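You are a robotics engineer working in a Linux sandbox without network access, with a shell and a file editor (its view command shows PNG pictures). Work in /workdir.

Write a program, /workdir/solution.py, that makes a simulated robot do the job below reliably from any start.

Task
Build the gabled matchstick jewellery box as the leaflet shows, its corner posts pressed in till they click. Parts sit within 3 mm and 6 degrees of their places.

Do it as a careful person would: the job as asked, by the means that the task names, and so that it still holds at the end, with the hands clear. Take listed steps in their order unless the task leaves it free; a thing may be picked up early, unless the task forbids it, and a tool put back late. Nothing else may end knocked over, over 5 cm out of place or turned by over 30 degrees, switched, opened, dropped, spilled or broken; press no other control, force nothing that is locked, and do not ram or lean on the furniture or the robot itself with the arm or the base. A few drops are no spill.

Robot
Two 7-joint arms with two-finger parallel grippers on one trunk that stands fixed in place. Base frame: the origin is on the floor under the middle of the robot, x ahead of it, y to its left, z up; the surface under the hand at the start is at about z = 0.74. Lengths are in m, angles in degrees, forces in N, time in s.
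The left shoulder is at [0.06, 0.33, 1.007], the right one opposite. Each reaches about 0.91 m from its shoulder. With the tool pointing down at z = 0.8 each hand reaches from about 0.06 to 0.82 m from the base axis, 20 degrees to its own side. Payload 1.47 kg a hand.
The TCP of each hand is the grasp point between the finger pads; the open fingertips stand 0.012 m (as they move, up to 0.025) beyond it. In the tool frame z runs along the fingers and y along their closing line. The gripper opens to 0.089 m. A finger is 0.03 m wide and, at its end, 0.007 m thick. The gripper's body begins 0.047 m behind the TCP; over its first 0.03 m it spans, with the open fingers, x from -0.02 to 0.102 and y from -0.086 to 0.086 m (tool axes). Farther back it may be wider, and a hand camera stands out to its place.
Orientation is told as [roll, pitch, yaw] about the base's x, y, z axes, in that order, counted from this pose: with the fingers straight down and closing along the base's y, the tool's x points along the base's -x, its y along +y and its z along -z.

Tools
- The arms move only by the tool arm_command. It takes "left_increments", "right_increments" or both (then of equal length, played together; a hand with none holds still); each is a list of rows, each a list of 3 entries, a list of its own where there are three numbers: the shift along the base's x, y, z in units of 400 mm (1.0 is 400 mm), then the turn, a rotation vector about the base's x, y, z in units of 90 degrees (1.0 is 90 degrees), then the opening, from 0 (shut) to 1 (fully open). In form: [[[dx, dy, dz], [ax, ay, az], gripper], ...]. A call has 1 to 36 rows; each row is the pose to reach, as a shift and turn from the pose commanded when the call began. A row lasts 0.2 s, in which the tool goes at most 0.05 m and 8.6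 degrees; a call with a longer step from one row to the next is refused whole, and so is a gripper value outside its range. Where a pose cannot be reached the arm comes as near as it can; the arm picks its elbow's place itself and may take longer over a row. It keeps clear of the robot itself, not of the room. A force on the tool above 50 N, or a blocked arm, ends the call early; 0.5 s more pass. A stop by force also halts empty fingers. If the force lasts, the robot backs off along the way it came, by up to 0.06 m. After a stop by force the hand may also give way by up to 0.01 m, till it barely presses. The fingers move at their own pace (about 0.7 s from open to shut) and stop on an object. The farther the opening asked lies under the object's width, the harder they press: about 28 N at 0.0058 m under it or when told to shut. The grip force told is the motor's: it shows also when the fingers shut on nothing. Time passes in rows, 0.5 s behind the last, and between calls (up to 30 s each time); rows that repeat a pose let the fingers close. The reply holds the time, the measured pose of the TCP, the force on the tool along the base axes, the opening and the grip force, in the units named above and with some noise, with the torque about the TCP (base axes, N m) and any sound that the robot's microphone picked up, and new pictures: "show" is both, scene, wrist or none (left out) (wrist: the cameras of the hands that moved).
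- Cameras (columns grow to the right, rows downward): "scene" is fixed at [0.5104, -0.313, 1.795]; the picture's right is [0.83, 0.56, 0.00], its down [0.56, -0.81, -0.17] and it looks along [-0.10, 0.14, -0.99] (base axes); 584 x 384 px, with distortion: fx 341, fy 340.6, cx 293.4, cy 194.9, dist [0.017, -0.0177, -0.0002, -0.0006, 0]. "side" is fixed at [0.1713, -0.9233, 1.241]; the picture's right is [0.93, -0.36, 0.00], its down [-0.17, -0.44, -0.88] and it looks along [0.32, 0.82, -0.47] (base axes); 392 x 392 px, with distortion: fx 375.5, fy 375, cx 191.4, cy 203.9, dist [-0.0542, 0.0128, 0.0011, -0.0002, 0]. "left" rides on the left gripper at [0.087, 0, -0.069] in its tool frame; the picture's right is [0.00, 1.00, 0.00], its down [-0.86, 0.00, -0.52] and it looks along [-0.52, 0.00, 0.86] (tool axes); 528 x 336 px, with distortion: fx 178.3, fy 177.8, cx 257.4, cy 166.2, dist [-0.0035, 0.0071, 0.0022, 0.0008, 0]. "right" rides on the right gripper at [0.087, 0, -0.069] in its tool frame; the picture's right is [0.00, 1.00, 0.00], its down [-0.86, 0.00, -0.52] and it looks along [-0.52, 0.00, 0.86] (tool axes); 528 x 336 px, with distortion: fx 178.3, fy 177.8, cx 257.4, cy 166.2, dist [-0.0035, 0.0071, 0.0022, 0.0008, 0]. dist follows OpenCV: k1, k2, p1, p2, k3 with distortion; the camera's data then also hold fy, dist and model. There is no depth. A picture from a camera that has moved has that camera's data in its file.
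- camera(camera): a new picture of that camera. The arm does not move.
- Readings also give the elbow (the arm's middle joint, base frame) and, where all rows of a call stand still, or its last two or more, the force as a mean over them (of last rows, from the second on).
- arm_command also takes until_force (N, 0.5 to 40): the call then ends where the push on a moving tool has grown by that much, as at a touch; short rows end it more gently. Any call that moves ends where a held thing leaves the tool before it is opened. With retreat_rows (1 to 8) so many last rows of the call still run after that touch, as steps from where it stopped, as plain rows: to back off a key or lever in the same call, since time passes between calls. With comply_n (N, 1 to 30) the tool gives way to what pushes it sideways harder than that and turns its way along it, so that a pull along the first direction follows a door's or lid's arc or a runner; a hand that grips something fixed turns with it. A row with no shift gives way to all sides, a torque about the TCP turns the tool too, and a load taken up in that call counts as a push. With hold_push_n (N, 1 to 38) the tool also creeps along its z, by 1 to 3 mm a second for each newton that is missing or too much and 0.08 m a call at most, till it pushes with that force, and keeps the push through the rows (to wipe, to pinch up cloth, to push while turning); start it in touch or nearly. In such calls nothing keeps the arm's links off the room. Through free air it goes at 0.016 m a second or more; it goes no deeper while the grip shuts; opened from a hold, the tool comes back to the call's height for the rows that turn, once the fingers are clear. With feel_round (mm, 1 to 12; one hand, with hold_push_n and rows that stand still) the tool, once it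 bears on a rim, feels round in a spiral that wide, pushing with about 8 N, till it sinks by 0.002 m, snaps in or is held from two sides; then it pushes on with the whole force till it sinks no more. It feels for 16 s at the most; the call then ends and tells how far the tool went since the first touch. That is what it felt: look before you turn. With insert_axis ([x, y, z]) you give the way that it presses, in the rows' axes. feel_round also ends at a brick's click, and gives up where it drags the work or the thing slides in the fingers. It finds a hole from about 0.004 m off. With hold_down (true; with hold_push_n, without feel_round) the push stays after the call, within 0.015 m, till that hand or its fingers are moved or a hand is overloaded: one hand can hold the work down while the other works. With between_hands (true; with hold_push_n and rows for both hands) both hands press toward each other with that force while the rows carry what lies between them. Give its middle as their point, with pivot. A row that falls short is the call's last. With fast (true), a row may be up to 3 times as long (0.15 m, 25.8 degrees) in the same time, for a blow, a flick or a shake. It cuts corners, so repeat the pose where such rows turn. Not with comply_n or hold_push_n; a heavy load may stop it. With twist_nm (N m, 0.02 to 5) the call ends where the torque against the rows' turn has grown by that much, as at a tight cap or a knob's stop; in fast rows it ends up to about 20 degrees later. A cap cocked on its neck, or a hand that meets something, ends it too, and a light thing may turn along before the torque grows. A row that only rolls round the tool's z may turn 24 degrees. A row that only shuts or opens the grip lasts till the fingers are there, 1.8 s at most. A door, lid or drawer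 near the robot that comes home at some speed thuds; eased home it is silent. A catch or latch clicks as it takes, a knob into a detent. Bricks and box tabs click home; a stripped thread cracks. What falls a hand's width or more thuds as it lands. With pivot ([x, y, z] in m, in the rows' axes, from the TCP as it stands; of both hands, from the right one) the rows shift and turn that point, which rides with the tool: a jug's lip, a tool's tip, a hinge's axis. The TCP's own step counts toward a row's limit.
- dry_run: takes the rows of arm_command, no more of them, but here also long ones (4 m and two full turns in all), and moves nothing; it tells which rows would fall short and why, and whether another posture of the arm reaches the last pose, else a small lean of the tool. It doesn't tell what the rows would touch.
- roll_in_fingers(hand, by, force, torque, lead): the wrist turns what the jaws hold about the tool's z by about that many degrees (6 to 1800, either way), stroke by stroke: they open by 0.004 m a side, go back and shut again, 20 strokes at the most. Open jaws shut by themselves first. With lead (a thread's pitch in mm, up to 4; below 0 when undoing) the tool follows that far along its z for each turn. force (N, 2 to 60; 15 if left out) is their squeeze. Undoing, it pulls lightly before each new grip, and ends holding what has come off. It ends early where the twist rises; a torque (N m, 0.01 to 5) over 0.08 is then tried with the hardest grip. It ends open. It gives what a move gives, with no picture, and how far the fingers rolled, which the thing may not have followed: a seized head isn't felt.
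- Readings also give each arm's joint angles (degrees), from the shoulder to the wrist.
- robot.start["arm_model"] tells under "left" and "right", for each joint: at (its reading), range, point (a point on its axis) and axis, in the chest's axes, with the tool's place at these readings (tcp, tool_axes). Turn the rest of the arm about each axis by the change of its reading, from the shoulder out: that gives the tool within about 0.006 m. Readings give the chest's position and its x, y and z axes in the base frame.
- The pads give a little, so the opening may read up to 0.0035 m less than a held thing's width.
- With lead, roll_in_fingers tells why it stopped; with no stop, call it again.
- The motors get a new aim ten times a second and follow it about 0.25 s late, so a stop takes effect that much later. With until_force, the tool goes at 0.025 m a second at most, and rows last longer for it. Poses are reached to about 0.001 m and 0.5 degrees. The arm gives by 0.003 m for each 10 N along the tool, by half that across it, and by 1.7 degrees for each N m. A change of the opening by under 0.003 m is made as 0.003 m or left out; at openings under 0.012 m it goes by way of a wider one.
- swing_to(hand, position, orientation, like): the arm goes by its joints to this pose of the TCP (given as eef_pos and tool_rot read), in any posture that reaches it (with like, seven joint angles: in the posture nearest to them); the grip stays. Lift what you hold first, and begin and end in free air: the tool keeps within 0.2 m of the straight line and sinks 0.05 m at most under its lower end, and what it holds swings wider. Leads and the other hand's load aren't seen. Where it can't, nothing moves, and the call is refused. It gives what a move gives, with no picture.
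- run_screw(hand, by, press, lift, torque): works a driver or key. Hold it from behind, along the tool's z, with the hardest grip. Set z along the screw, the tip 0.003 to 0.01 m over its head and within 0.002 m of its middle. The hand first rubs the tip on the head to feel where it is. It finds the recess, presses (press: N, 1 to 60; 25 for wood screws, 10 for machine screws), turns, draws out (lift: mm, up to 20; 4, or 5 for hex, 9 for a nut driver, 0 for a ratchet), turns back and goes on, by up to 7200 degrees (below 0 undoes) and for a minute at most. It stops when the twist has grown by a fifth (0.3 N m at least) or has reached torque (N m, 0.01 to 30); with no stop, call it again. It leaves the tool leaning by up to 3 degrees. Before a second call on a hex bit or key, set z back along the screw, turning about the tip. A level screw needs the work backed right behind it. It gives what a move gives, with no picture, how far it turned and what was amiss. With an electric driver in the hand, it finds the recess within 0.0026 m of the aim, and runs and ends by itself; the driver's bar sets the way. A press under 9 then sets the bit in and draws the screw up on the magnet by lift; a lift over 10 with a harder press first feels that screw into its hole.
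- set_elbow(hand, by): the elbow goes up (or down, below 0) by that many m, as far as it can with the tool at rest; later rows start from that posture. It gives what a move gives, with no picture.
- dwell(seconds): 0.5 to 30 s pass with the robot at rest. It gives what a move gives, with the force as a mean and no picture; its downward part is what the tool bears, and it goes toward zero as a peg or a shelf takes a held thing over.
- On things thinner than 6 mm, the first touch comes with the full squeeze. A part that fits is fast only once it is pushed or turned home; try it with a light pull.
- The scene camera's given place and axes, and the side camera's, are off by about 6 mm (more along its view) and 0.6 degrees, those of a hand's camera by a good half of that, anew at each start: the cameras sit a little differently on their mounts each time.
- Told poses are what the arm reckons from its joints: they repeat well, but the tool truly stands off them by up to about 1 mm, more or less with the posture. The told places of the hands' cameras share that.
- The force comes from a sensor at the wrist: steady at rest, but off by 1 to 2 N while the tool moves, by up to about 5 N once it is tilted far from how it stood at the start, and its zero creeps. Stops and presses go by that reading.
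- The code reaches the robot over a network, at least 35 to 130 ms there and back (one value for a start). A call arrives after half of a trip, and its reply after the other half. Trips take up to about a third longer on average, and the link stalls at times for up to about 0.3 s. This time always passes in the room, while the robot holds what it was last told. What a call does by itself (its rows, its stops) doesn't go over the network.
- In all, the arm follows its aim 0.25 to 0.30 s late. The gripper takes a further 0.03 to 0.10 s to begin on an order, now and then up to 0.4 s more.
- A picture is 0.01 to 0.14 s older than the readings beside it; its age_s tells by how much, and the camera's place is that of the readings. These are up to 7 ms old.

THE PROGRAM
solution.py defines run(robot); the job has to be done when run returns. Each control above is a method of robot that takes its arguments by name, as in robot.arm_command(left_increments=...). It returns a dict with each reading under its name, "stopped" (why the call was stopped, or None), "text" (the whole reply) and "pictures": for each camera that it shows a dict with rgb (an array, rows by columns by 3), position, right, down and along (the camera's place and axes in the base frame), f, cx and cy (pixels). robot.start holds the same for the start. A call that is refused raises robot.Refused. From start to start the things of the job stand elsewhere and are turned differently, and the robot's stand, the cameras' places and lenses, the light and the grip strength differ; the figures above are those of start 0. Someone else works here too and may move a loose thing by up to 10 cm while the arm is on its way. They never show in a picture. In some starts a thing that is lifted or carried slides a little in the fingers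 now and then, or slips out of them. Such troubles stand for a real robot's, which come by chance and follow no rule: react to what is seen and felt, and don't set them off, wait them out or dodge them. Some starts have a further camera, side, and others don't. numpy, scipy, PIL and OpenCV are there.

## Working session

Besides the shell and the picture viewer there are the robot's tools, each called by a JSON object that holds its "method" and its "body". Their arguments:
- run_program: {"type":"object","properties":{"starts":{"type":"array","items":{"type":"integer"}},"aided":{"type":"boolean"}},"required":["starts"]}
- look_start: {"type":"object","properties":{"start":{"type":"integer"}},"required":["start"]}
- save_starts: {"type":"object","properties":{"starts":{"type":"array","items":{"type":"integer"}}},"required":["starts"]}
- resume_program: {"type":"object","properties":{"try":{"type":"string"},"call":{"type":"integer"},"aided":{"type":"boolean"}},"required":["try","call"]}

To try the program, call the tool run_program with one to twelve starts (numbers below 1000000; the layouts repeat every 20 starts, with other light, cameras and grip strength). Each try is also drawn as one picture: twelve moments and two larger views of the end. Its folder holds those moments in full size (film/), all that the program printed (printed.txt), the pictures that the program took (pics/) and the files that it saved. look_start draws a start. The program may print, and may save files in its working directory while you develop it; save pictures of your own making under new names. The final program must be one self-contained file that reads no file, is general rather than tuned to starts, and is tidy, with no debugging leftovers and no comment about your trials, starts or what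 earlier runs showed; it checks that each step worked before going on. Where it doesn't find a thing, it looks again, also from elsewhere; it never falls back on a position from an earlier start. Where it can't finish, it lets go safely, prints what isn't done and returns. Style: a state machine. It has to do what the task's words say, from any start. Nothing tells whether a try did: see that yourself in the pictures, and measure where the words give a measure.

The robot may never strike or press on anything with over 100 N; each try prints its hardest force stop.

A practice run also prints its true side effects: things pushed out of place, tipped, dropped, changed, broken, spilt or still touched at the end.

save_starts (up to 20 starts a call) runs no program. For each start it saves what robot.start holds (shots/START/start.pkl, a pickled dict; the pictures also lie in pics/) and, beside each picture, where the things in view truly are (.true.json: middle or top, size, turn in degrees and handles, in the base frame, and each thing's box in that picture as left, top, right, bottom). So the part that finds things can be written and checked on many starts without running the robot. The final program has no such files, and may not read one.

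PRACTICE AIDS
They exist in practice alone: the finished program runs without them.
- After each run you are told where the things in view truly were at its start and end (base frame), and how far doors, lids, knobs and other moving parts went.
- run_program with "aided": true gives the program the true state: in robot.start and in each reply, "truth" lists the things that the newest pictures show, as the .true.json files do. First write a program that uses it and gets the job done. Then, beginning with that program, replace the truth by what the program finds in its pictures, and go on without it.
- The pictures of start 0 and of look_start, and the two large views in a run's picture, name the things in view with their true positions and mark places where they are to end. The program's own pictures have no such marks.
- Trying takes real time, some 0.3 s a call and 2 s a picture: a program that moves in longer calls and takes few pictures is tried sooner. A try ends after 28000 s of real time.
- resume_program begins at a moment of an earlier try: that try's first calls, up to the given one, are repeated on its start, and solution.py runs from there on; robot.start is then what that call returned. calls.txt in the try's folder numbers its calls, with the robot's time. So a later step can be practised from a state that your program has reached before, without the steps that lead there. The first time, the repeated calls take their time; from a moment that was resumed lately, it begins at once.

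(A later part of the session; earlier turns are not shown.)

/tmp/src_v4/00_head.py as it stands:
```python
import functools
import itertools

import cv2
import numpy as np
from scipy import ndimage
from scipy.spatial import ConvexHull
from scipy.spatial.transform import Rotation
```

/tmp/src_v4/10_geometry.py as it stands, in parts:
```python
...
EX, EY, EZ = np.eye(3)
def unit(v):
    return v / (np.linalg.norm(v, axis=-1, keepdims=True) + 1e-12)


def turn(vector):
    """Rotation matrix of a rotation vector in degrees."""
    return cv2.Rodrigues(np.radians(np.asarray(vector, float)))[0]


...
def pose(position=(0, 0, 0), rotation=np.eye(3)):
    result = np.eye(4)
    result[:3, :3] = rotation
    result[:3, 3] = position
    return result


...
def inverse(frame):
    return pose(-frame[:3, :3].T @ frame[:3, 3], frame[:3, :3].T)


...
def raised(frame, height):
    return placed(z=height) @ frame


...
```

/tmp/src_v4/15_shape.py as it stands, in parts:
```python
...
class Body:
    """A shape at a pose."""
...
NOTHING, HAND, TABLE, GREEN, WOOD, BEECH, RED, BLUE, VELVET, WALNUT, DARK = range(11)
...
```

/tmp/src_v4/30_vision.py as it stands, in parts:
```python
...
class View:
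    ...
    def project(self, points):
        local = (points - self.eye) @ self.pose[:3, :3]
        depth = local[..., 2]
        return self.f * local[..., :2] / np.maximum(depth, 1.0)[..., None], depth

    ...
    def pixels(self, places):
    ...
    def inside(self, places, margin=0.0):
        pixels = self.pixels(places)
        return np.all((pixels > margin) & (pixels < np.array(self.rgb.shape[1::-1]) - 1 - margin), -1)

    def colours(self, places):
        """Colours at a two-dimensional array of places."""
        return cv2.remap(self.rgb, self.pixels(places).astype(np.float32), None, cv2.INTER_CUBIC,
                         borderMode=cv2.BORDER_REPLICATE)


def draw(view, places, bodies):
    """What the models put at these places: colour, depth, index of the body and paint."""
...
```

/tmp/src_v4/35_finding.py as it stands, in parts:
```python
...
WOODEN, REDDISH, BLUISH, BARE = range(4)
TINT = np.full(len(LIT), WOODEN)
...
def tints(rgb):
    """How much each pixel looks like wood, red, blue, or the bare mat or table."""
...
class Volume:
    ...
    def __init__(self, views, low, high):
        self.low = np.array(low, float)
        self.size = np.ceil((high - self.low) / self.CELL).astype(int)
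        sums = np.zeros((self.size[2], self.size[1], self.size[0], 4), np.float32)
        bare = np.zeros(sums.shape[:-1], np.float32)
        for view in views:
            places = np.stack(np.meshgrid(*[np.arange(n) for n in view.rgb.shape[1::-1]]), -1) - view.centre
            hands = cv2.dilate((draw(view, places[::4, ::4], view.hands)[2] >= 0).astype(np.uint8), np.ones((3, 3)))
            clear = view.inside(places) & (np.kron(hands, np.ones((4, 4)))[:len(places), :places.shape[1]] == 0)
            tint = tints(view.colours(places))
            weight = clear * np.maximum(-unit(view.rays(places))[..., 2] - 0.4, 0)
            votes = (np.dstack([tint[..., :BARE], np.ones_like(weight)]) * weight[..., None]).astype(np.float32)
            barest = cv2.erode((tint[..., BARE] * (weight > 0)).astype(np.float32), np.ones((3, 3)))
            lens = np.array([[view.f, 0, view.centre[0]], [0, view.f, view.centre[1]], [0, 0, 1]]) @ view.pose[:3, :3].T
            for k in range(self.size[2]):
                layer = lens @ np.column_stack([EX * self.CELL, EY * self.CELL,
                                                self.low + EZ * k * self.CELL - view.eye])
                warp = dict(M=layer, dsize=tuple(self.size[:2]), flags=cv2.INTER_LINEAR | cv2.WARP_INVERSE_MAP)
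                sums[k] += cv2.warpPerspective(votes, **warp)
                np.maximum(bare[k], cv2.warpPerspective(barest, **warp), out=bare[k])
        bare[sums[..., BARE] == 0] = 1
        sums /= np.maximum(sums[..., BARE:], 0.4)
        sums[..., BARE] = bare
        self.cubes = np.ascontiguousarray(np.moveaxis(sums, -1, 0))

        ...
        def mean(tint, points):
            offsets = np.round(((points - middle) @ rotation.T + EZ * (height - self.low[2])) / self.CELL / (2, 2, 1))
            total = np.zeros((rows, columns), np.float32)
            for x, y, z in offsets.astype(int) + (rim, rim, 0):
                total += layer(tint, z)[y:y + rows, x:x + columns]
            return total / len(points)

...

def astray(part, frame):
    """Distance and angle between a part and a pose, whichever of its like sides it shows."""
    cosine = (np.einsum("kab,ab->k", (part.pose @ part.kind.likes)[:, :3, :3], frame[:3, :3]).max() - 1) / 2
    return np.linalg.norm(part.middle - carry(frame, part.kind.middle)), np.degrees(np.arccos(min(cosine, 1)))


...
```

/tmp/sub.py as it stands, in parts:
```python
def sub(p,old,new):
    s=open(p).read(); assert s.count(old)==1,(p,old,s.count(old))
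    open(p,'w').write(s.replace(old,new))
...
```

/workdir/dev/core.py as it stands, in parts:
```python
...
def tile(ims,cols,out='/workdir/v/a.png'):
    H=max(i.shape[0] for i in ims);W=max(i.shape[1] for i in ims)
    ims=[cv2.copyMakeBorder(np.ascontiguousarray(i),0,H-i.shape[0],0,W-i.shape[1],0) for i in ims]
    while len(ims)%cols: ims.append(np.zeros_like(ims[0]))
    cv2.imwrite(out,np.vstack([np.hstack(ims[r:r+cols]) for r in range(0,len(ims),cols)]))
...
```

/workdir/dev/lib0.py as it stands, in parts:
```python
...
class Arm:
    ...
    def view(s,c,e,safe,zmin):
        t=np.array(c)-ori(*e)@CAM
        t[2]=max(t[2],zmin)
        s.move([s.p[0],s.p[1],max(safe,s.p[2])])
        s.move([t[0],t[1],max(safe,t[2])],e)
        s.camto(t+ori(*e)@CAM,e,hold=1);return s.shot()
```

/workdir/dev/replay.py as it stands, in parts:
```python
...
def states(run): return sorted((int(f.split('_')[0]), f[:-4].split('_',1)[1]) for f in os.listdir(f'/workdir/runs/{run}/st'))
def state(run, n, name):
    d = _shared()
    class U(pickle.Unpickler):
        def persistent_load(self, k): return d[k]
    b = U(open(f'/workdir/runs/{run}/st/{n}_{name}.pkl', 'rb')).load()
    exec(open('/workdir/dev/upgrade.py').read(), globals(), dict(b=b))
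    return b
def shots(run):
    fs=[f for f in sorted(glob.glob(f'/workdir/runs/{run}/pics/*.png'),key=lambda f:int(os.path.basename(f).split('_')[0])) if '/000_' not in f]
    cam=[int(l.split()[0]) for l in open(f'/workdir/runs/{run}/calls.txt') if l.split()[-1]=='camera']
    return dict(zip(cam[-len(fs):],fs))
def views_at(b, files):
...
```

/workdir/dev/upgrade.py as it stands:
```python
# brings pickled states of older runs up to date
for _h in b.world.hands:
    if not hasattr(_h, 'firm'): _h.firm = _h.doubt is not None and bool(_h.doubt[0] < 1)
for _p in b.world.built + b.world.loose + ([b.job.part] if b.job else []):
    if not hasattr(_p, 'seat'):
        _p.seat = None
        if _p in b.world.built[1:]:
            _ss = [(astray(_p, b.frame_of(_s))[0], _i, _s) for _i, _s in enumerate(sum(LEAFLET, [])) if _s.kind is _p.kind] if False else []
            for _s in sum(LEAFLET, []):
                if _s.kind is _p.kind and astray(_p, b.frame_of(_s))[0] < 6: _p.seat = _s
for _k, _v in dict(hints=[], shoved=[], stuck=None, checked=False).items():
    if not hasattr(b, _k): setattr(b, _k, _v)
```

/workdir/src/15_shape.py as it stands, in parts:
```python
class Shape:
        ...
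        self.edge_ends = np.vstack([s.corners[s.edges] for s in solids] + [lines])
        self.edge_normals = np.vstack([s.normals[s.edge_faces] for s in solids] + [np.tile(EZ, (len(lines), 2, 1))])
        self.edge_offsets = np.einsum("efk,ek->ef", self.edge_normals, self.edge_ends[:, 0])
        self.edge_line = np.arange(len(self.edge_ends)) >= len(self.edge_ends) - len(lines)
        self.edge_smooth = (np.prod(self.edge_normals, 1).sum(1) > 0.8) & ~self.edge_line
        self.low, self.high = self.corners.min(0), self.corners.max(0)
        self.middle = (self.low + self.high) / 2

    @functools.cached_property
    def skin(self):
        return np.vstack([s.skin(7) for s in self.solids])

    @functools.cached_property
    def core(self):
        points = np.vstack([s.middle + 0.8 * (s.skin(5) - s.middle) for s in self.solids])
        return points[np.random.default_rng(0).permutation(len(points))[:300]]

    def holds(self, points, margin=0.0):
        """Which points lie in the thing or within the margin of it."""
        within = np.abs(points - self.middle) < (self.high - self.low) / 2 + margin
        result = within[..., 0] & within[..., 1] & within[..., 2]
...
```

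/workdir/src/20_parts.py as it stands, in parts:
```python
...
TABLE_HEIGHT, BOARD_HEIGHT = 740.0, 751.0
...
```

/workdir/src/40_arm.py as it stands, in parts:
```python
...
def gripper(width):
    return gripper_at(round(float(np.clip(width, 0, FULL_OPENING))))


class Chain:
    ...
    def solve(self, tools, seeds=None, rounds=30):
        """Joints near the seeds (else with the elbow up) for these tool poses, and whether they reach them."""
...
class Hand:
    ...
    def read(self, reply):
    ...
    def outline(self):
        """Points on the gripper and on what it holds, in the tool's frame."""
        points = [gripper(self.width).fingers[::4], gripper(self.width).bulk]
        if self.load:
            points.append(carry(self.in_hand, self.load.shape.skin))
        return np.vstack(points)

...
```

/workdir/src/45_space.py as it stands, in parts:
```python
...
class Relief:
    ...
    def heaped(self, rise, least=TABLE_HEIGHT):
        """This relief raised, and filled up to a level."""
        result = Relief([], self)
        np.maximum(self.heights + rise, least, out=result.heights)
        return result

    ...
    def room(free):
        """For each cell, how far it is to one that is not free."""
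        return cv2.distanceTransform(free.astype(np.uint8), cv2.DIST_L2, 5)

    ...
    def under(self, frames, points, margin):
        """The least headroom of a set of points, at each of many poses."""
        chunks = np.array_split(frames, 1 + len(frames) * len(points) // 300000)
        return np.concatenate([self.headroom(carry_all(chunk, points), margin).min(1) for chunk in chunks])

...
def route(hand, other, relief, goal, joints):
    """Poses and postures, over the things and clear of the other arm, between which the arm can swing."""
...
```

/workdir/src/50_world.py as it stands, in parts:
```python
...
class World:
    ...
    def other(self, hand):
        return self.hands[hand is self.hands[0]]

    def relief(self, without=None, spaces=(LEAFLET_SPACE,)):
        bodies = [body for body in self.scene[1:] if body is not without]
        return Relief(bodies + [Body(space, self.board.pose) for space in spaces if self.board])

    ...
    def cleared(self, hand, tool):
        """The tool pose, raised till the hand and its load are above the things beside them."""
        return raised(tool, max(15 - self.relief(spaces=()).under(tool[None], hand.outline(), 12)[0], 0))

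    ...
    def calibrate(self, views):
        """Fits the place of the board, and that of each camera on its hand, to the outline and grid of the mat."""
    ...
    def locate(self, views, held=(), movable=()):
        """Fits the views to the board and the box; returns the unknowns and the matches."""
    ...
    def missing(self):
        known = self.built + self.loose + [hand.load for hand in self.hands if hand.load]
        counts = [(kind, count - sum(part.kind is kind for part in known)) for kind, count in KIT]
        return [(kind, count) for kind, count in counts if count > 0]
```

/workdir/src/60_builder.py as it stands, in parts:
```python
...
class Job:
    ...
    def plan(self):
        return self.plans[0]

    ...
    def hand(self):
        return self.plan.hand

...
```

View /workdir/v/a.png

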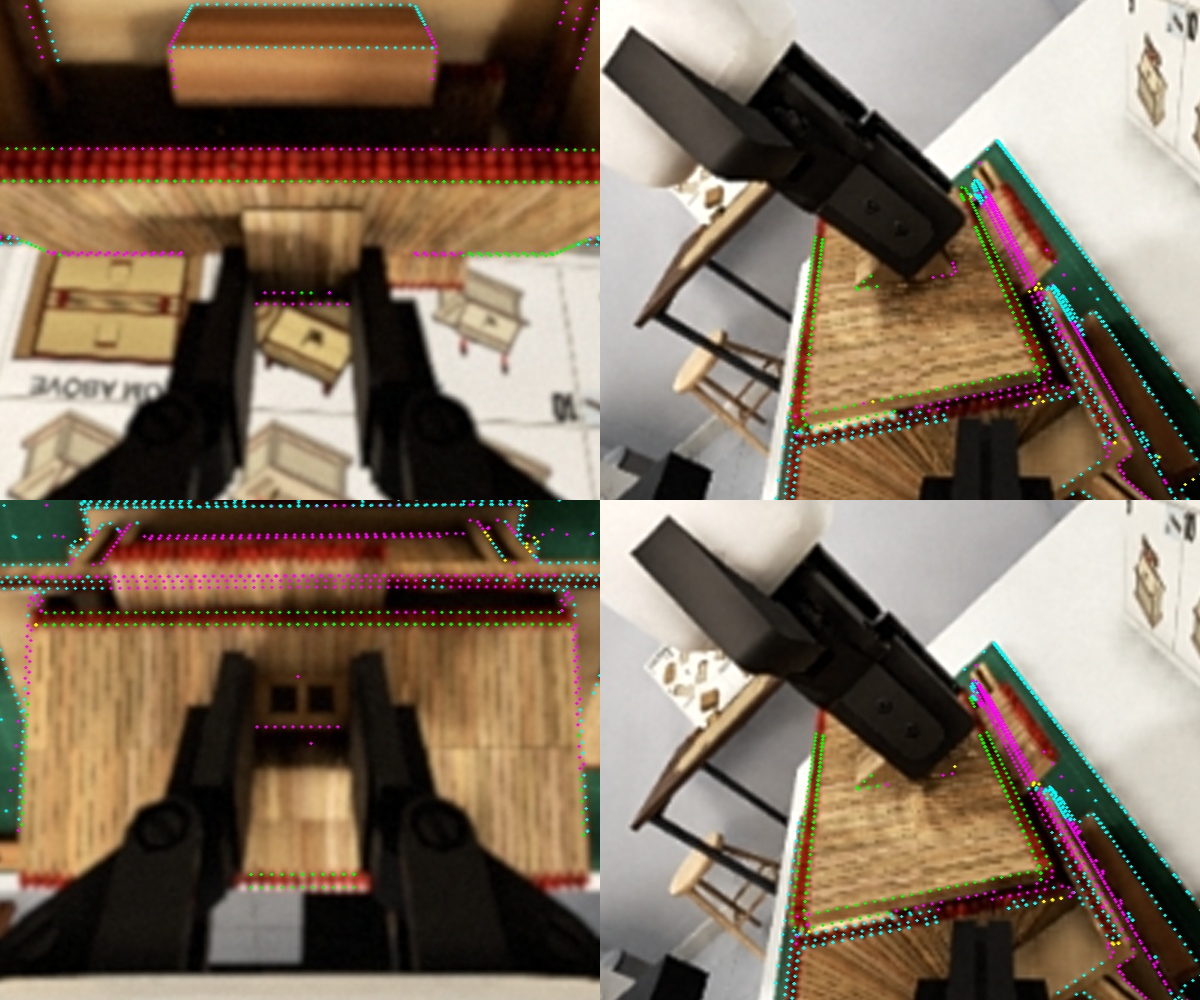

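```bash
cd /workdir && cat > /tmp/t1.py <<'E'
exec(open('/workdir/dev/replay.py').read())
b=state('027_start44',1314,'carry'); w=b.world; job=b.job; hand=job.hand
over = raised(job.goal, job.stroke + 10) @ inverse(hand.in_hand)
tool=w.cleared(hand,over); q=hand.chain.solve(tool,job.plan.put_joints)[0][0]
print(hand.name,hand.joints,hand.tool[:3,3],q,tool[:3,3]); print(hand.chain.limits.T)
st=route(hand,w.other(hand),w.relief().heaped(12),tool,q)
for t,j in st: print(t[:3,3],t[:3,2],j, hand.chain.room(j))
b=state('027_start44',1309,'carry'); w=b.world; job=b.job; hand=job.hand
print(hand.joints,hand.tool[:3,3])
E
python /tmp/t1.py; sed -n '1310,1322p' runs/027_start44/calls.txt | cut -c1-200; grep -c REFUSED runs/02[4-7]*/log.txt; grep -h "REFUSED" runs/02[0-7]*/log.txt | sort | uniq -c
```

```text
right [ 43.9  -8.7   5.8 144.4 130.9   4.7  88. ] [386.3 -13.3 908.7] [  49.28   33.78    0.16   85.37  -20.43   49.26 -118.73] [533.02 149.42 902.96]
[[-175. -116. -175.   -3. -175.  -95. -175.]
 [ 175.  118.  175.  181.  175.  178.  175.]]
[386.3 -13.3 908.7] [ 0.44  0.59 -0.68] [ 43.93  -8.78   5.74 144.38 130.79   4.66  88.18] [36.62]
[425.42 182.51 995.83] [ 0.03  0.71 -0.71] [ 46.53  11.03   3.32 112.21  55.94  30.97 -16.66] [68.79]
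[533.02 149.42 963.96] [ 0.35 -0.   -0.94] [  49.14   30.83    0.9    80.04  -18.91   57.27 -121.49] [53.51]
[ 41.5  -6.6   6.9 144.  137.5   6.6  80.6] [386.2 -13.6 893.5]
1310 2216.2 s swing_to
1311 2217.8 s swing_to
1312 2219.2 s dwell
1313 2220.3 s dwell
1314 2221.6 s arm_command
1315 2223.1 s dwell
1316 2224.2 s dwell
1317 2225.4 s arm_command
1318 2226.8 s dwell
1319 2227.9 s dwell
1320 2229.2 s arm_command
1321 2231.0 s arm_command
1322 2233.5 s swing_to
runs/024_start22/log.txt:1
runs/024_start28/log.txt:4
runs/024_start30/log.txt:0
runs/024_start32/log.txt:0
runs/024_start34/log.txt:0
runs/024_start36/log.txt:0
runs/024_start37/log.txt:0
runs/024_start38/log.txt:0
runs/025_start7/log.txt:0
runs/026_start7/log.txt:0
runs/027_start41/log.txt:0
runs/027_start42/log.txt:0
runs/027_start44/log.txt:4
runs/027_start46/log.txt:0
runs/027_start50/log.txt:0
runs/027_start53/log.txt:2
runs/027_start56/log.txt:3
runs/027_start58/log.txt:0
     17       REFUSED swing_to it found no way there; nothing moved
```

```bash
cd /workdir && sed -n '/INJECT drop of long wall at .766/,$p' runs/027_start42/log.txt | grep -v "choose\|measure\|insert\|carrier\|grasp\|release\|recover\| width\|align\|verify" | cut -c1-150 | head -40
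```

```text
    INJECT drop of long wall at [766.  28. 904.] moving [ -2. -25.   0.]
    HITCH the long wall has left the fingers
#284 663s inspect 
#300 709s survey 
#350 831s approach long wall left cost 3.1 lean 20/20 w 5 open 21/21 at [777. 246. 788.] to [730. 245. 751.] STOP
    pick long wall share 0.71 col 0.96 off [0.4 0.3 0. ] [ 0.   -0.   -0.01] shift [0.44 0.64 0.11] true-seen [-0.2 -0.9 -0.2] tilt 0 019_pick.jpg
#360 877s carry 
    HITCH there is no way over for the long wall
#363 883s carry 
    HITCH there is no way over for the long wall
#366 889s carry 
    HITCH there is no way over for the long wall
#368 893s abandon 
      #369 arm_command stopped in row 13 (left hand): the force on the tool changed by as muc []
#371 905s inspect 
#386 931s survey 
#432 1067s approach long wall left cost 3.2 lean 20/20 w 5 open 21/21 at [777. 246. 788.] to [730. 245. 751.] STOP
    pick long wall share 0.54 col 0.96 off [ 0.22  0.07 -0.  ] [-0.    0.    0.22] shift [ 0.63  0.75 -0.05] true-seen [ 0.1  0.1 -0.2] tilt 0 020_pic
#442 1111s carry 
    HITCH there is no way over for the long wall
#445 1117s carry 
    HITCH there is no way over for the long wall
#448 1122s carry 
    HITCH there is no way over for the long wall
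#450 1126s abandon 
      #451 arm_command stopped in row 13 (left hand): the force on the tool changed by as muc []
#453 1137s inspect 
#468 1166s survey 
#517 1301s approach long wall left cost 2.9 lean 20/20 w 5 open 21/21 at [776. 246. 788.] to [730. 245. 751.] STOP
    pick long wall share 0.56 col 0.96 off [ 0.21 -0.02 -0.  ] [-0.    0.    0.15] shift [ 0.74  0.55 -0.22] true-seen [-0.3 -0.3 -0.2] tilt 0 021_pic
#527 1349s carry 
    HITCH there is no way over for the long wall
#530 1355s carry 
    HITCH there is no way over for the long wall
#533 1361s carry 
    HITCH there is no way over for the long wall
#535 1365s abandon 
      #536 arm_command stopped in row 13 (left hand): the force on the tool changed by as muc []
#538 1376s inspect 
#553 1426s drag 
```

```bash
cd /workdir && cat dev/dry.py | head -60; cat > /tmp/t1.py <<'E'
exec(open('/workdir/dev/replay.py').read())
b=state('027_start42',360,'carry'); w=b.world; job=b.job; hand=job.hand
over = raised(job.goal, job.stroke + 10) @ inverse(hand.in_hand)
tool=w.cleared(hand,over); q=hand.chain.solve(tool,job.plan.put_joints)[0][0]
print(hand.name,hand.joints,hand.tool[:3,3],q,tool[:3,3],hand.chain.room(q), w.missing())
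rel=w.relief()
for h in (0,25,50,80,120):
  for back in (0,40,80):
    t=pose(-back*EX)@raised(hand.tool,h); j,g=hand.chain.solve(t,hand.joints); print(h,back,g,hand.chain.room(j),rel.heaped(0,BOARD_HEIGHT+30).under(t[None],hand.outline(),12))
E
python /tmp/t1.py
```

```text
# an ideal robot for replaying the moves of a state offline
exec(open('/workdir/dev/replay.py').read())
MOVES=[]
def _glide(self,*goals,opening=None,**k):
    if opening is not None: self.opening=self.width=float(opening) if not self.load else self.width
    for g in goals:
        q=self.chain.solve(g,self.joints)[0][0]; MOVES.append((self,'glide',self.joints,q,self.outline())); self.joints=q; self.tool=self.aim=g
    return True
def _swing(self,g,q):
    MOVES.append((self,'swing',self.joints,q,self.outline())); self.joints=q; self.tool=self.aim=g
Hand.glide,Hand.swing,Hand.settle=_glide,_swing,lambda s:None
def report(w,bodies=None):
    rel=Relief(bodies) if bodies else w.relief(spaces=())
    for h,kind,a,b,out in MOVES:
        path=np.linspace(a,b,60); tools=h.chain.forward(path)[0]
        c=rel.under(tools,out,3); ca=rel.under_arm(h.chain,path)
        print(h.name,kind,tools[0,:3,3].round(0),'->',tools[-1,:3,3].round(0),'dq',(b-a).round(0),'clear %.0f at %d; arm %.0f at %d'%(c.min(),c.argmin(),ca.min(),ca.argmin()))
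    MOVES.clear()
left [-0.8 66.2  3.4 38.4 17.4 75.6 86. ] [777.  248.  832.3] [ 13.8   54.39   0.04  56.67 -20.16  74.83 -69.86] [729.7  242.81 843.55] [33.67] [(<__main__.Kind object at 0x7f184ca79910>, 1)]
0 0 [ True] [15.41] [-14.72]
0 40 [ True] [43.01] [-14.72]
0 80 [ True] [59.14] [-59.24]
25 0 [ True] [11.51] [10.28]
25 40 [ True] [41.64] [10.28]
25 80 [ True] [58.07] [-34.24]
50 0 [ True] [-0.25] [35.28]
50 40 [ True] [39.72] [35.28]
50 80 [ True] [56.59] [-9.24]
80 0 [False] [-4.14] [65.28]
80 40 [ True] [36.57] [65.28]
80 80 [ True] [54.23] [20.76]
120 0 [False] [-17.34] [105.28]
120 40 [ True] [30.51] [105.28]
120 80 [ True] [49.99] [60.76]
```

```bash
cd /workdir && cat > /tmp/case.py <<'E'
exec(open('/workdir/dev/replay.py').read())
def survey_views(run,n):
    """state after the survey at call n, with its calibrated views"""
    sts=states(run); k=[i for i,s in enumerate(sts) if s==(n,'survey')][0]
    end=[s for s in sts[k+1:] if s[0]>n][0]
    b=state(run,*end); w=b.world
    fs=[f for c,f in shots(run).items() if n<c<=end[0] and 'scene' not in f]
    views={h:[] for h in w.hands}
    for f in fs:
        hs,vs=views_at(b,[f]); views[hs[0]].append(vs[0])
    for h in w.hands:
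        for v in views[h]: v.hands=[Body(gripper(0).from_camera, v.told@inverse(h.camera))]
    return b, w.calibrate(views)
def inspect_views(run,n):
    sts=states(run); k=[i for i,s in enumerate(sts) if s==(n,'inspect')][0]
    end=[s for s in sts[k+1:] if s[0]>n][0]
    b=state(run,*end); w=b.world; vs=[]
    for c,f in shots(run).items():
        if n<c<=end[0] and 'scene' not in f:
            (h,),(v,)=views_at(b,[f]); v.hands=[Body(gripper(0).from_camera, v.told@inverse(h.camera))]; vs.append(v)
    w.locate(vs); return b,vs
def crop(v,p,r=60,s=4):
    c=v.pixels(v.project(np.array(p,float))[0]); x,y=np.clip(c-r,0,np.array(v.rgb.shape[1::-1])-2*r).astype(int)
    return cv2.resize(v.rgb[y:y+2*r,x:x+2*r].astype(np.uint8)[:,:,::-1],None,fx=s,fy=s,interpolation=cv2.INTER_CUBIC)
E
cat > /tmp/t1.py <<'E'
exec(open('/tmp/case.py').read())
ims=[]
for run,n,p in (('027_start53',766,(530,75,790)),('027_start44',705,(571,72,790)),('027_start42',300,(790,-44,790))):
    b,vs=survey_views(run,n)
    vs=sorted(vs,key=lambda v:np.linalg.norm(v.eye-p))[:4]
    ims+=[crop(v,p,60,3) for v in vs]
tile(ims,4)
E
python /tmp/t1.py
```

```text
(no output)
```

View /workdir/v/a.png

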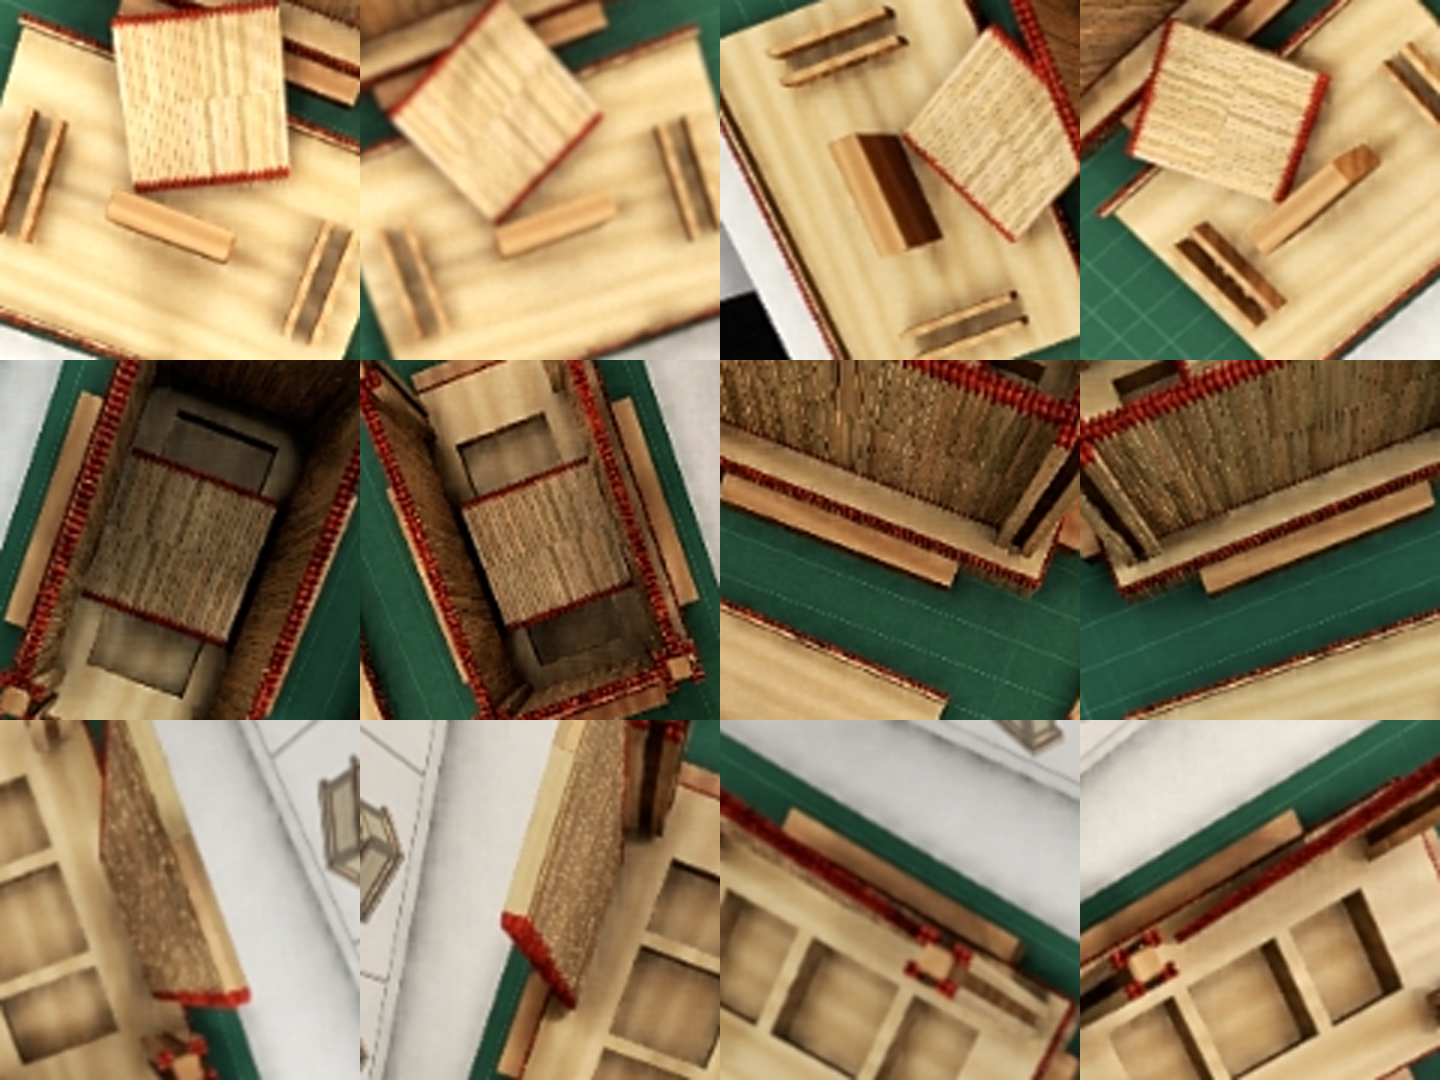

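```bash
cd /workdir && cat src/00_head.py; sed -n '1,/^def match_edges/p' src/30_vision.py; cat src/15_shape.py; grep -n "^def \|^class \|    def " src/10_geometry.py; sed -n '/^class Solid/,/def tops/p' src/10_geometry.py; cat /tmp/sub.py
```

```text
import functools
import itertools

import cv2
import numpy as np
from scipy import ndimage, sparse
from scipy.spatial import ConvexHull
from scipy.spatial.transform import Rotation


# --------------------------------------------------------------------------
# Pictures: drawing the models, matching their edges, fitting poses.
# --------------------------------------------------------------------------

CONTRAST = np.array([[1.0, -1.0, 0.0], [0.3, 0.3, -0.6], [0.15, 0.15, 0.15]], np.float32)
PROFILE = np.arange(-11, 12) * 0.5
WINDOW = slice(4, 18)


class View:
    """A picture with its camera. Pixel places are those of an ideal pinhole, from the axis."""

    def __init__(self, picture, mount=np.eye(4)):
        axes = np.column_stack([picture[k] for k in ("right", "down", "along")])
        self.told = pose(np.array(picture["position"]) * 1000, Rotation.from_matrix(axes).as_matrix())
        self.pose = self.told @ mount
        self.rgb = np.asarray(picture["rgb"], np.float32)
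        self.f = float(picture["f"])
        self.scale = np.array([self.f, picture.get("fy", self.f)])
        self.centre = np.array([picture["cx"], picture["cy"]], float)
        self.dist = np.array(picture.get("dist", np.zeros(5)), float)
        self.hands = []

    @property
    def eye(self):
        return self.pose[:3, 3]

    def project(self, points):
        local = (points - self.eye) @ self.pose[:3, :3]
        depth = local[..., 2]
        return self.f * local[..., :2] / np.maximum(depth, 1.0)[..., None], depth

    def rays(self, places):
        return np.concatenate([places / self.f, np.ones_like(places[..., :1])], -1) @ self.pose[:3, :3].T

    def pixels(self, places):
        x, y = places[..., 0] / self.f, places[..., 1] / self.f
        k1, k2, p1, p2, k3 = self.dist
        r2 = np.minimum(x * x + y * y, 4.0)
        radial = 1 + r2 * (k1 + r2 * (k2 + r2 * k3))
        bent = np.stack([x * radial + 2 * p1 * x * y + p2 * (r2 + 2 * x * x),
                         y * radial + p1 * (r2 + 2 * y * y) + 2 * p2 * x * y], -1)
        return bent * self.scale + self.centre

    def inside(self, places, margin=0.0):
        pixels = self.pixels(places)
        return np.all((pixels > margin) & (pixels < np.array(self.rgb.shape[1::-1]) - 1 - margin), -1)

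    def colours(self, places):
        """Colours at a two-dimensional array of places."""
        return cv2.remap(self.rgb, self.pixels(places).astype(np.float32), None, cv2.INTER_CUBIC,
                         borderMode=cv2.BORDER_REPLICATE)


def draw(view, places, bodies):
    """What the models put at these places: colour, depth, index of the body and paint."""
    flat = places.reshape(-1, 2)
    rays = view.rays(flat)
    depth = np.full(len(flat), np.inf)
    owner = np.full(len(flat), -1)
    paint = np.full(len(flat), NOTHING)
    upward = np.zeros(len(flat))
    order = np.argsort(flat[:, 0])
    columns = flat[order, 0]
    for index, body in enumerate(bodies):
        rotation = body.pose[:3, :3]
        eye = (view.eye - body.pose[:3, 3]) @ rotation
        shape = body.shape
        spots, depths = view.project(carry(body.pose, shape.corners))
        lows, highs = np.minimum.reduceat(spots, shape.starts), np.maximum.reduceat(spots, shape.starts)
        cut = np.minimum.reduceat(depths, shape.starts) < 1
        lows[cut], highs[cut] = -np.inf, np.inf
        begins, ends = np.searchsorted(columns, lows[:, 0]), np.searchsorted(columns, highs[:, 0])
        for k in np.flatnonzero((ends > begins) & (np.maximum.reduceat(depths, shape.starts) > 1)):
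            chosen = order[begins[k]:ends[k]]
            rows = flat[chosen, 1]
            chosen = chosen[(rows >= lows[k, 1]) & (rows <= highs[k, 1])]
            if not len(chosen):
                continue
            solid = shape.solids[k]
            normals = solid.normals @ rotation.T
            slope = normals @ rays[chosen].T
            meet = (solid.offsets - solid.normals @ eye)[:, None] / np.where(slope == 0, 1e-12, slope)
            entries = np.where(slope < 0, meet, -np.inf)
            entry = entries.max(0)
            hit = (entry < np.where(slope < 0, np.inf, meet).min(0)) & (entry > 0) & (entry < depth[chosen])
            chosen = chosen[hit]
            depth[chosen], owner[chosen], paint[chosen] = entry[hit], index, solid.paint
            upward[chosen] = normals[entries[:, hit].argmax(0), 2]
    light = np.clip(upward, 0, 1)[:, None]
    points = view.eye + rays * np.minimum(depth, 2000)[:, None]
    shadow = sum(np.exp(-np.sum((points - carry(hand.pose, -10 * EZ)) ** 2, 1) / 42 ** 2) for hand in view.hands)
    sky = 1 - 0.85 * np.clip(shadow, 0, 1)[..., None]
    colour = (light * sky * LIT[paint] + (1 - light) * (0.6 + 0.4 * sky) * SHADED[paint]).astype(np.float32)
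    size = places.shape[:-1]
    return colour.reshape(size + (3,)), depth.reshape(size), owner.reshape(size), paint.reshape(size)


def edge_samples(view, body, spacing):
    """Points along the edges of a body that face the camera, about evenly spread in the picture."""
    shape = body.shape
    eye = carry(inverse(body.pose), view.eye)
    facing = shape.edge_normals @ eye > shape.edge_offsets
    usable = np.where(shape.edge_smooth, facing[:, 0] != facing[:, 1], facing.any(1))
    ends = carry(body.pose, shape.edge_ends)
    middles = carry(body.pose, shape.edge_ends.mean(1))
    lengths = np.linalg.norm(ends[:, 1] - ends[:, 0], axis=1)
    pitch = spacing * np.maximum(np.linalg.norm(middles - view.eye, axis=1), 60) / view.f
    counts = np.maximum(np.round(lengths / pitch), 1).astype(int) * usable
    edge = np.repeat(np.arange(len(counts)), counts)
    share = (np.arange(len(edge)) - np.repeat(np.cumsum(counts) - counts, counts) + 0.5) / counts[edge]
    along = ends[edge, 1] - ends[edge, 0]
    points = ends[edge, 0] + share[:, None] * along
    places, depth = view.project(points)
    tangent = view.project(points + unit(along) * 0.1)[0] - places
    keep = (depth > 15) & view.inside(places, 6) & (np.linalg.norm(tangent, axis=1) * depth / view.f > 0.025)
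    return edge[keep], share[keep], points[keep], places[keep], depth[keep], unit(tangent[keep])


def match_edges(view, body, bodies, reach, spacing):


class Shape:
    """A rigid thing made of convex solids, and of lines printed on it."""

    def __init__(self, solids, lines=(), spacing=4.0):
        self.solids = solids
        self.spacing = spacing
        self.corners = np.vstack([s.corners for s in solids])
        self.starts = np.cumsum([0] + [len(s.corners) for s in solids[:-1]])
        lines = np.array(lines, float).reshape(-1, 2, 3)
        self.edge_ends = np.vstack([s.corners[s.edges] for s in solids] + [lines])
        self.edge_normals = np.vstack([s.normals[s.edge_faces] for s in solids] + [np.tile(EZ, (len(lines), 2, 1))])
        self.edge_offsets = np.einsum("efk,ek->ef", self.edge_normals, self.edge_ends[:, 0])
        self.edge_line = np.arange(len(self.edge_ends)) >= len(self.edge_ends) - len(lines)
        self.edge_smooth = (np.prod(self.edge_normals, 1).sum(1) > 0.8) & ~self.edge_line
        self.low, self.high = self.corners.min(0), self.corners.max(0)
        self.middle = (self.low + self.high) / 2

    def skin(self):
        return np.vstack([s.skin(7) for s in self.solids])

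    def core(self):
        points = np.vstack([s.middle + 0.8 * (s.skin(5) - s.middle) for s in self.solids])
        return points[np.random.default_rng(0).permutation(len(points))[:300]]

    def holds(self, points, margin=0.0):
        """Which points lie in the thing or within the margin of it."""
        within = np.abs(points - self.middle) < (self.high - self.low) / 2 + margin
        result = within[..., 0] & within[..., 1] & within[..., 2]
        near = points[result]
        result[result] = np.any([s.holds(near, margin) for s in self.solids], 0)
        return result


class Body:
    """A shape at a pose."""

    def __init__(self, shape, frame):
        self.shape, self.pose = shape, frame

    @property
    def middle(self):
        return carry(self.pose, self.shape.middle)

    @property
    def corners(self):
        return carry(self.pose, self.shape.corners)


# Paints, with their colours on faces that look up and on upright faces.
NOTHING, HAND, TABLE, GREEN, WOOD, BEECH, RED, BLUE, VELVET, WALNUT, DARK = range(11)
LIT = np.array([(160, 160, 162), (20, 20, 20), (215, 212, 208), (42, 100, 72), (225, 190, 135), (205, 150, 100),
                (160, 40, 30), (28, 55, 140), (125, 35, 45), (120, 78, 58), (45, 30, 15)], float)
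SHADED = np.array([(160, 160, 162), (20, 20, 20), (150, 148, 145), (20, 55, 38), (125, 92, 50), (115, 70, 35),
                   (100, 22, 18), (15, 28, 85), (70, 15, 22), (48, 26, 14), (45, 30, 15)], float)
GRID_LINE = np.array([30, 45, 40], np.float32)
8:def unit(v):
12:def turn(vector):
17:def turn_of(rotation):
22:def pose(position=(0, 0, 0), rotation=np.eye(3)):
29:def placed(x=0.0, y=0.0, z=0.0, yaw=0.0):
33:def inverse(frame):
37:def trued(frame):
43:def carry(frame, points):
47:def carry_all(frames, points):
52:def raised(frame, height):
56:def twist(step):
61:def step_of(frame):
65:def gap(one, other):
71:class Solid:
74:    def __init__(self, first, second, paint):
95:    def moved(self, frame):
99:    def holds(self, points, margin=0.0):
102:    def skin(self, spacing):
104:        def between(one, other):
115:    def tops(self, frame, xs, ys):
125:def prism(outline, axis, span, paint):
130:def box(xs, ys, zs, paint):
136:def cone(radii, zs, paint, at=(0, 0), sides=16):
143:def repeated(solids, *yaws):
148:def mirrored(solids, axis):
class Solid:
    """Convex solid between two polygons with the same number of corners."""

    def __init__(self, first, second, paint):
        first, second = np.array(first, float), np.array(second, float)
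        count = len(first)
        self.paint = paint
        self.corners = np.vstack([first, second])
        self.middle = self.corners.mean(0)
        self.radius = np.linalg.norm(self.corners - self.middle, axis=1).max()
        ring = np.arange(count)
        after = np.roll(ring, -1)
        self.faces = [ring, ring + count] + [np.array([a, b, b + count, a + count]) for a, b in zip(ring, after)]
        self.edges = np.vstack([np.c_[ring, after], np.c_[ring, after] + count, np.c_[ring, ring + count]])
        self.edge_faces = np.vstack([np.c_[ring * 0, ring + 2], np.c_[ring * 0 + 1, ring + 2],
                                     np.c_[np.roll(ring, 1) + 2, ring + 2]])
        normals = []
        for face in self.faces:
            loop = self.corners[face]
            normal = unit(np.cross(loop, np.roll(loop, -1, 0)).sum(0))
            normals.append(normal * np.sign(normal @ (loop.mean(0) - self.middle)))
        self.normals = np.array(normals)
        self.offsets = np.array([n @ self.corners[f[0]] for n, f in zip(self.normals, self.faces)])

    def moved(self, frame):
        corners = carry(frame, self.corners)
        return Solid(*np.split(corners, 2), self.paint)

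    def holds(self, points, margin=0.0):
        return np.all(self.normals @ points.T <= self.offsets[:, None] + margin, 0)

    def skin(self, spacing):
        """Points spread over the surface."""
        def between(one, other):
            count = int(np.ceil(np.linalg.norm(other - one, axis=-1).max() / spacing))
            return np.linspace(one, other, count + 1)

        first, second = np.split(self.corners, 2)
        rims = np.vstack([between(np.array([first[k - 1], second[k - 1]]), np.array([first[k], second[k]]))[1:]
                          for k in range(len(first))])
        sheets = [between(rims[:, 0], rims[:, 1])] + [between(rim, rim * 0 + rim.mean(0))[1:, ::2]
                                                      for rim in (rims[:, 0], rims[:, 1])]
        return np.vstack([sheet.reshape(-1, 3) for sheet in sheets])

    def tops(self, frame, xs, ys):
def sub(p,old,new):
    s=open(p).read(); assert s.count(old)==1,(p,old,s.count(old))
    open(p,'w').write(s.replace(old,new))
def between(p,a,b,new):
    s=open(p).read(); i=s.index(a); j=s.index(b,i) if b else len(s)
    open(p,'w').write(s[:i]+new+s[j:])
```

```bash
cd /workdir && rm -rf /tmp/src_v5 && cp -r src /tmp/src_v5 && python - <<'E'
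exec(open('/tmp/sub.py').read())
p='src/35_finding.py'
sub(p,'''def astray(part, frame):''','''def red_streaks(view, scene):
    """The straight streaks of red in a view that the known things do not explain, as the rays through their ends."""
    paint = draw(view, view.grid, scene + view.hands)[3]
    known = cv2.dilate(((TINT[paint] == REDDISH) | (paint == HAND)).astype(np.uint8), np.ones((3, 3)))
    red = (tints(view.colours(view.grid))[..., REDDISH] > 0.5) & (known == 0) & view.inside(view.grid)
    labels, count = ndimage.label(ndimage.binary_dilation(red, iterations=2))
    ways = np.array([turn(EZ * angle)[0, :2] for angle in range(0, 180, 3)])
    streaks = []
    for label in range(1, count + 1):
        spots = view.grid[red & (labels == label)]
        while len(spots) > 20:
            offsets = np.round(ways @ (spots - spots.mean(0)).T / 3).astype(int)
            votes = [np.bincount(row - row.min()) for row in offsets]
            best = np.argmax([row.max() for row in votes])
            near = np.abs(offsets[best] - offsets[best].min() - votes[best].argmax()) <= 1
            middle = spots[near].mean(0)
            way = np.linalg.svd(spots[near] - middle, full_matrices=False)[2][0]
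            along = (spots[near] - middle) @ way
            if np.ptp(along) > 16:
                streaks.append(view.rays(middle + np.outer([along.min(), along.max()], way)))
            spots = spots[~near]
    return streaks


def red_rods(views, scene, low, high):
    """The ends of the rows of match heads in a block of space that such streaks in several views agree on."""
    sheets = [(view.eye, rays, unit(np.cross(*rays))) for view in views for rays in red_streaks(view, scene)]
    rods = []
    for one, two in itertools.combinations(sheets, 2):
        way = np.cross(one[2], two[2])
        if np.linalg.norm(way) > 0.2 and np.linalg.norm(one[0] - two[0]) > 30:
            ends = np.vstack([eye + rays * ((other - eye) @ normal / (rays @ normal))[:, None]
                              for (eye, rays, _), (other, _, normal) in ((one, two), (two, one))])
            along = ends @ unit(way)
            shared = np.ptp(along[:2]) + np.ptp(along[2:]) - np.ptp(along)
            if np.all((ends > low) & (ends < high)) and 30 < np.ptp(along) < min(165, 2.5 * shared):
                rods.append((shared ** 2 / np.ptp(along), ends[[along.argmin(), along.argmax()]]))

    def agree(one, two):
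        way = unit(one[1] - one[0])
        return np.linalg.norm(np.cross(two - one[0], way), axis=1).max() < 5 and abs((two - one).mean(0) @ way) < 30

    chosen = []
    for _, rod in sorted(rods, key=lambda entry: -sum(size for size, other in rods if agree(entry[1], other)) - entry[0]):
        if not any(agree(other, rod) for other in chosen):
            chosen.append(rod)
    return chosen[:6]


def astray(part, frame):''')
sub(p,'''            places = np.stack(np.meshgrid(*[np.arange(n) for n in view.rgb.shape[1::-1]]), -1) - view.centre
''','''            places = view.grid
''')
sub('src/30_vision.py','''    def project(self, points):''','''    @functools.cached_property
    def grid(self):
        return np.stack(np.meshgrid(*[np.arange(n) for n in self.rgb.shape[1::-1]]), -1) - self.centre

    def project(self, points):''')
E
cat > /tmp/t1.py <<'E'
exec(open('/tmp/case.py').read())
ims=[]
for run,n,p,f in (('027_start53',766,(530,75,790),survey_views),('027_start44',705,(571,72,790),survey_views),('027_start42',300,(790,-44,790),survey_views),('027_start42',284,(790,-44,790),inspect_views)):
    b,vs=f(run,n); w=b.world; t=time.time(); c=w.board.pose[:3,3]
    rods=red_rods(vs,w.scene,c-(225,530,15),c+(225,530,220)); print(run,w.missing()[0][0].name,time.time()-t,[len(red_streaks(v,w.scene)) for v in vs])
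    for r in rods: print(r[0].round(),r[1].round(),np.linalg.norm(r[0]-r[1]).round())
E
python /tmp/t1.py
```

```text
027_start53 end wall 2.5635595321655273 [0, 1, 3, 3, 3, 2, 0, 2, 7, 12, 3, 5]
[523. 100. 764.] [556.  33. 765.] 74.0
[588. 131. 770.] [605.  94. 773.] 41.0
[519. 105. 771.] [543.  35. 813.] 86.0
[519. 106. 772.] [543.  48. 812.] 74.0
[521.  98. 785.] [543.  47. 816.] 64.0
[706.  -4. 760.] [707.  -3. 833.] 73.0
027_start44 end wall 2.9329776763916016 [2, 4, 7, 9, 6, 10, 5, 3, 12, 16, 2, 4]
[607. 108. 771.] [532. 107. 772.] 75.0
[532.  36. 772.] [608.  37. 771.] 76.0
[517.  -5. 845.] [517.  -5. 773.] 72.0
[696. -27. 757.] [705.  50. 759.] 78.0
[529. 146. 827.] [529. 143. 752.] 75.0
[543.  71. 811.] [607.  72. 810.] 64.0
027_start42 long wall 2.4751811027526855 [0, 1, 5, 8, 5, 4, 0, 2, 3, 5, 1, 2]
[668.  54. 843.] [667.  55. 776.] 67.0
[767. -80. 928.] [767. -80. 769.] 160.0
[678.  45. 826.] [679.  44. 753.] 73.0
[761. -83. 785.] [760. -83. 830.] 45.0
[761. -98. 770.] [760. -96. 848.] 78.0
[ 671. -107.  744.] [ 669. -105.  841.] 97.0
027_start42 long wall 0.7538762092590332 [14, 6, 8]
[ 683. -110.  767.] [ 685. -105.  849.] 82.0
[676. -96. 773.] [ 672. -100.  836.] 62.0
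[685.  54. 845.] [685.  55. 774.] 71.0
```

```bash
cd /workdir && python - <<'E'
exec(open('/tmp/sub.py').read())
p='src/35_finding.py'
sub(p,'''    known = cv2.dilate(((TINT[paint] == REDDISH) | (paint == HAND)).astype(np.uint8), np.ones((3, 3)))
    red = (tints(view.colours(view.grid))[..., REDDISH] > 0.5) & (known == 0) & view.inside(view.grid)
''','''    known = ndimage.maximum_filter(np.isin(paint, (RED, VELVET, WALNUT, HAND)), 3)
    red = (tints(view.colours(view.grid))[..., REDDISH] > 0.5) & ~known & view.inside(view.grid)
''')
E
cat >> /tmp/t1.py <<'E'
    for v in sorted(vs,key=lambda v:np.linalg.norm(v.eye-p))[:3]:
        im=cv2.resize(v.rgb.astype(np.uint8)[:,:,::-1],None,fx=2,fy=2)
        for s in red_streaks(v,w.scene):
            a=(v.pixels(v.project(v.eye+s*100)[0])*2).astype(int); cv2.line(im,tuple(map(int,a[0])),tuple(map(int,a[1])),(255,255,0),1)
        if run.endswith('42'): ims.append(im[:,200:900])
tile(ims,3)
E
python /tmp/t1.py
```

```text
027_start53 end wall 2.4890458583831787 [0, 1, 1, 2, 3, 2, 0, 2, 5, 11, 3, 4]
[523. 100. 764.] [556.  33. 765.] 74.0
[588. 131. 770.] [605.  94. 773.] 41.0
[519. 105. 771.] [543.  35. 813.] 86.0
[519. 106. 772.] [543.  48. 812.] 74.0
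[521.  98. 785.] [543.  47. 816.] 64.0
[552.  19. 810.] [519. 100. 780.] 93.0
027_start44 end wall 2.556013584136963 [2, 4, 7, 9, 4, 6, 5, 3, 10, 16, 0, 2]
[607. 108. 771.] [532. 107. 772.] 75.0
[532.  36. 772.] [608.  37. 771.] 76.0
[696. -27. 757.] [705.  50. 759.] 78.0
[543.  71. 811.] [607.  72. 810.] 64.0
[545.  92. 833.] [606.  92. 833.] 62.0
[533. 434. 763.] [532. 363. 764.] 72.0
027_start42 long wall 2.1040806770324707 [0, 1, 2, 5, 3, 1, 0, 2, 2, 5, 0, 1]
[767. -80. 928.] [767. -80. 769.] 160.0
[760.  -5. 808.] [766.  -9. 920.] 112.0
[764.  -8. 836.] [768. -11. 779.] 58.0
027_start42 long wall 0.6894183158874512 [13, 4, 6]
[673. -98. 765.] [673. -98. 837.] 71.0
```

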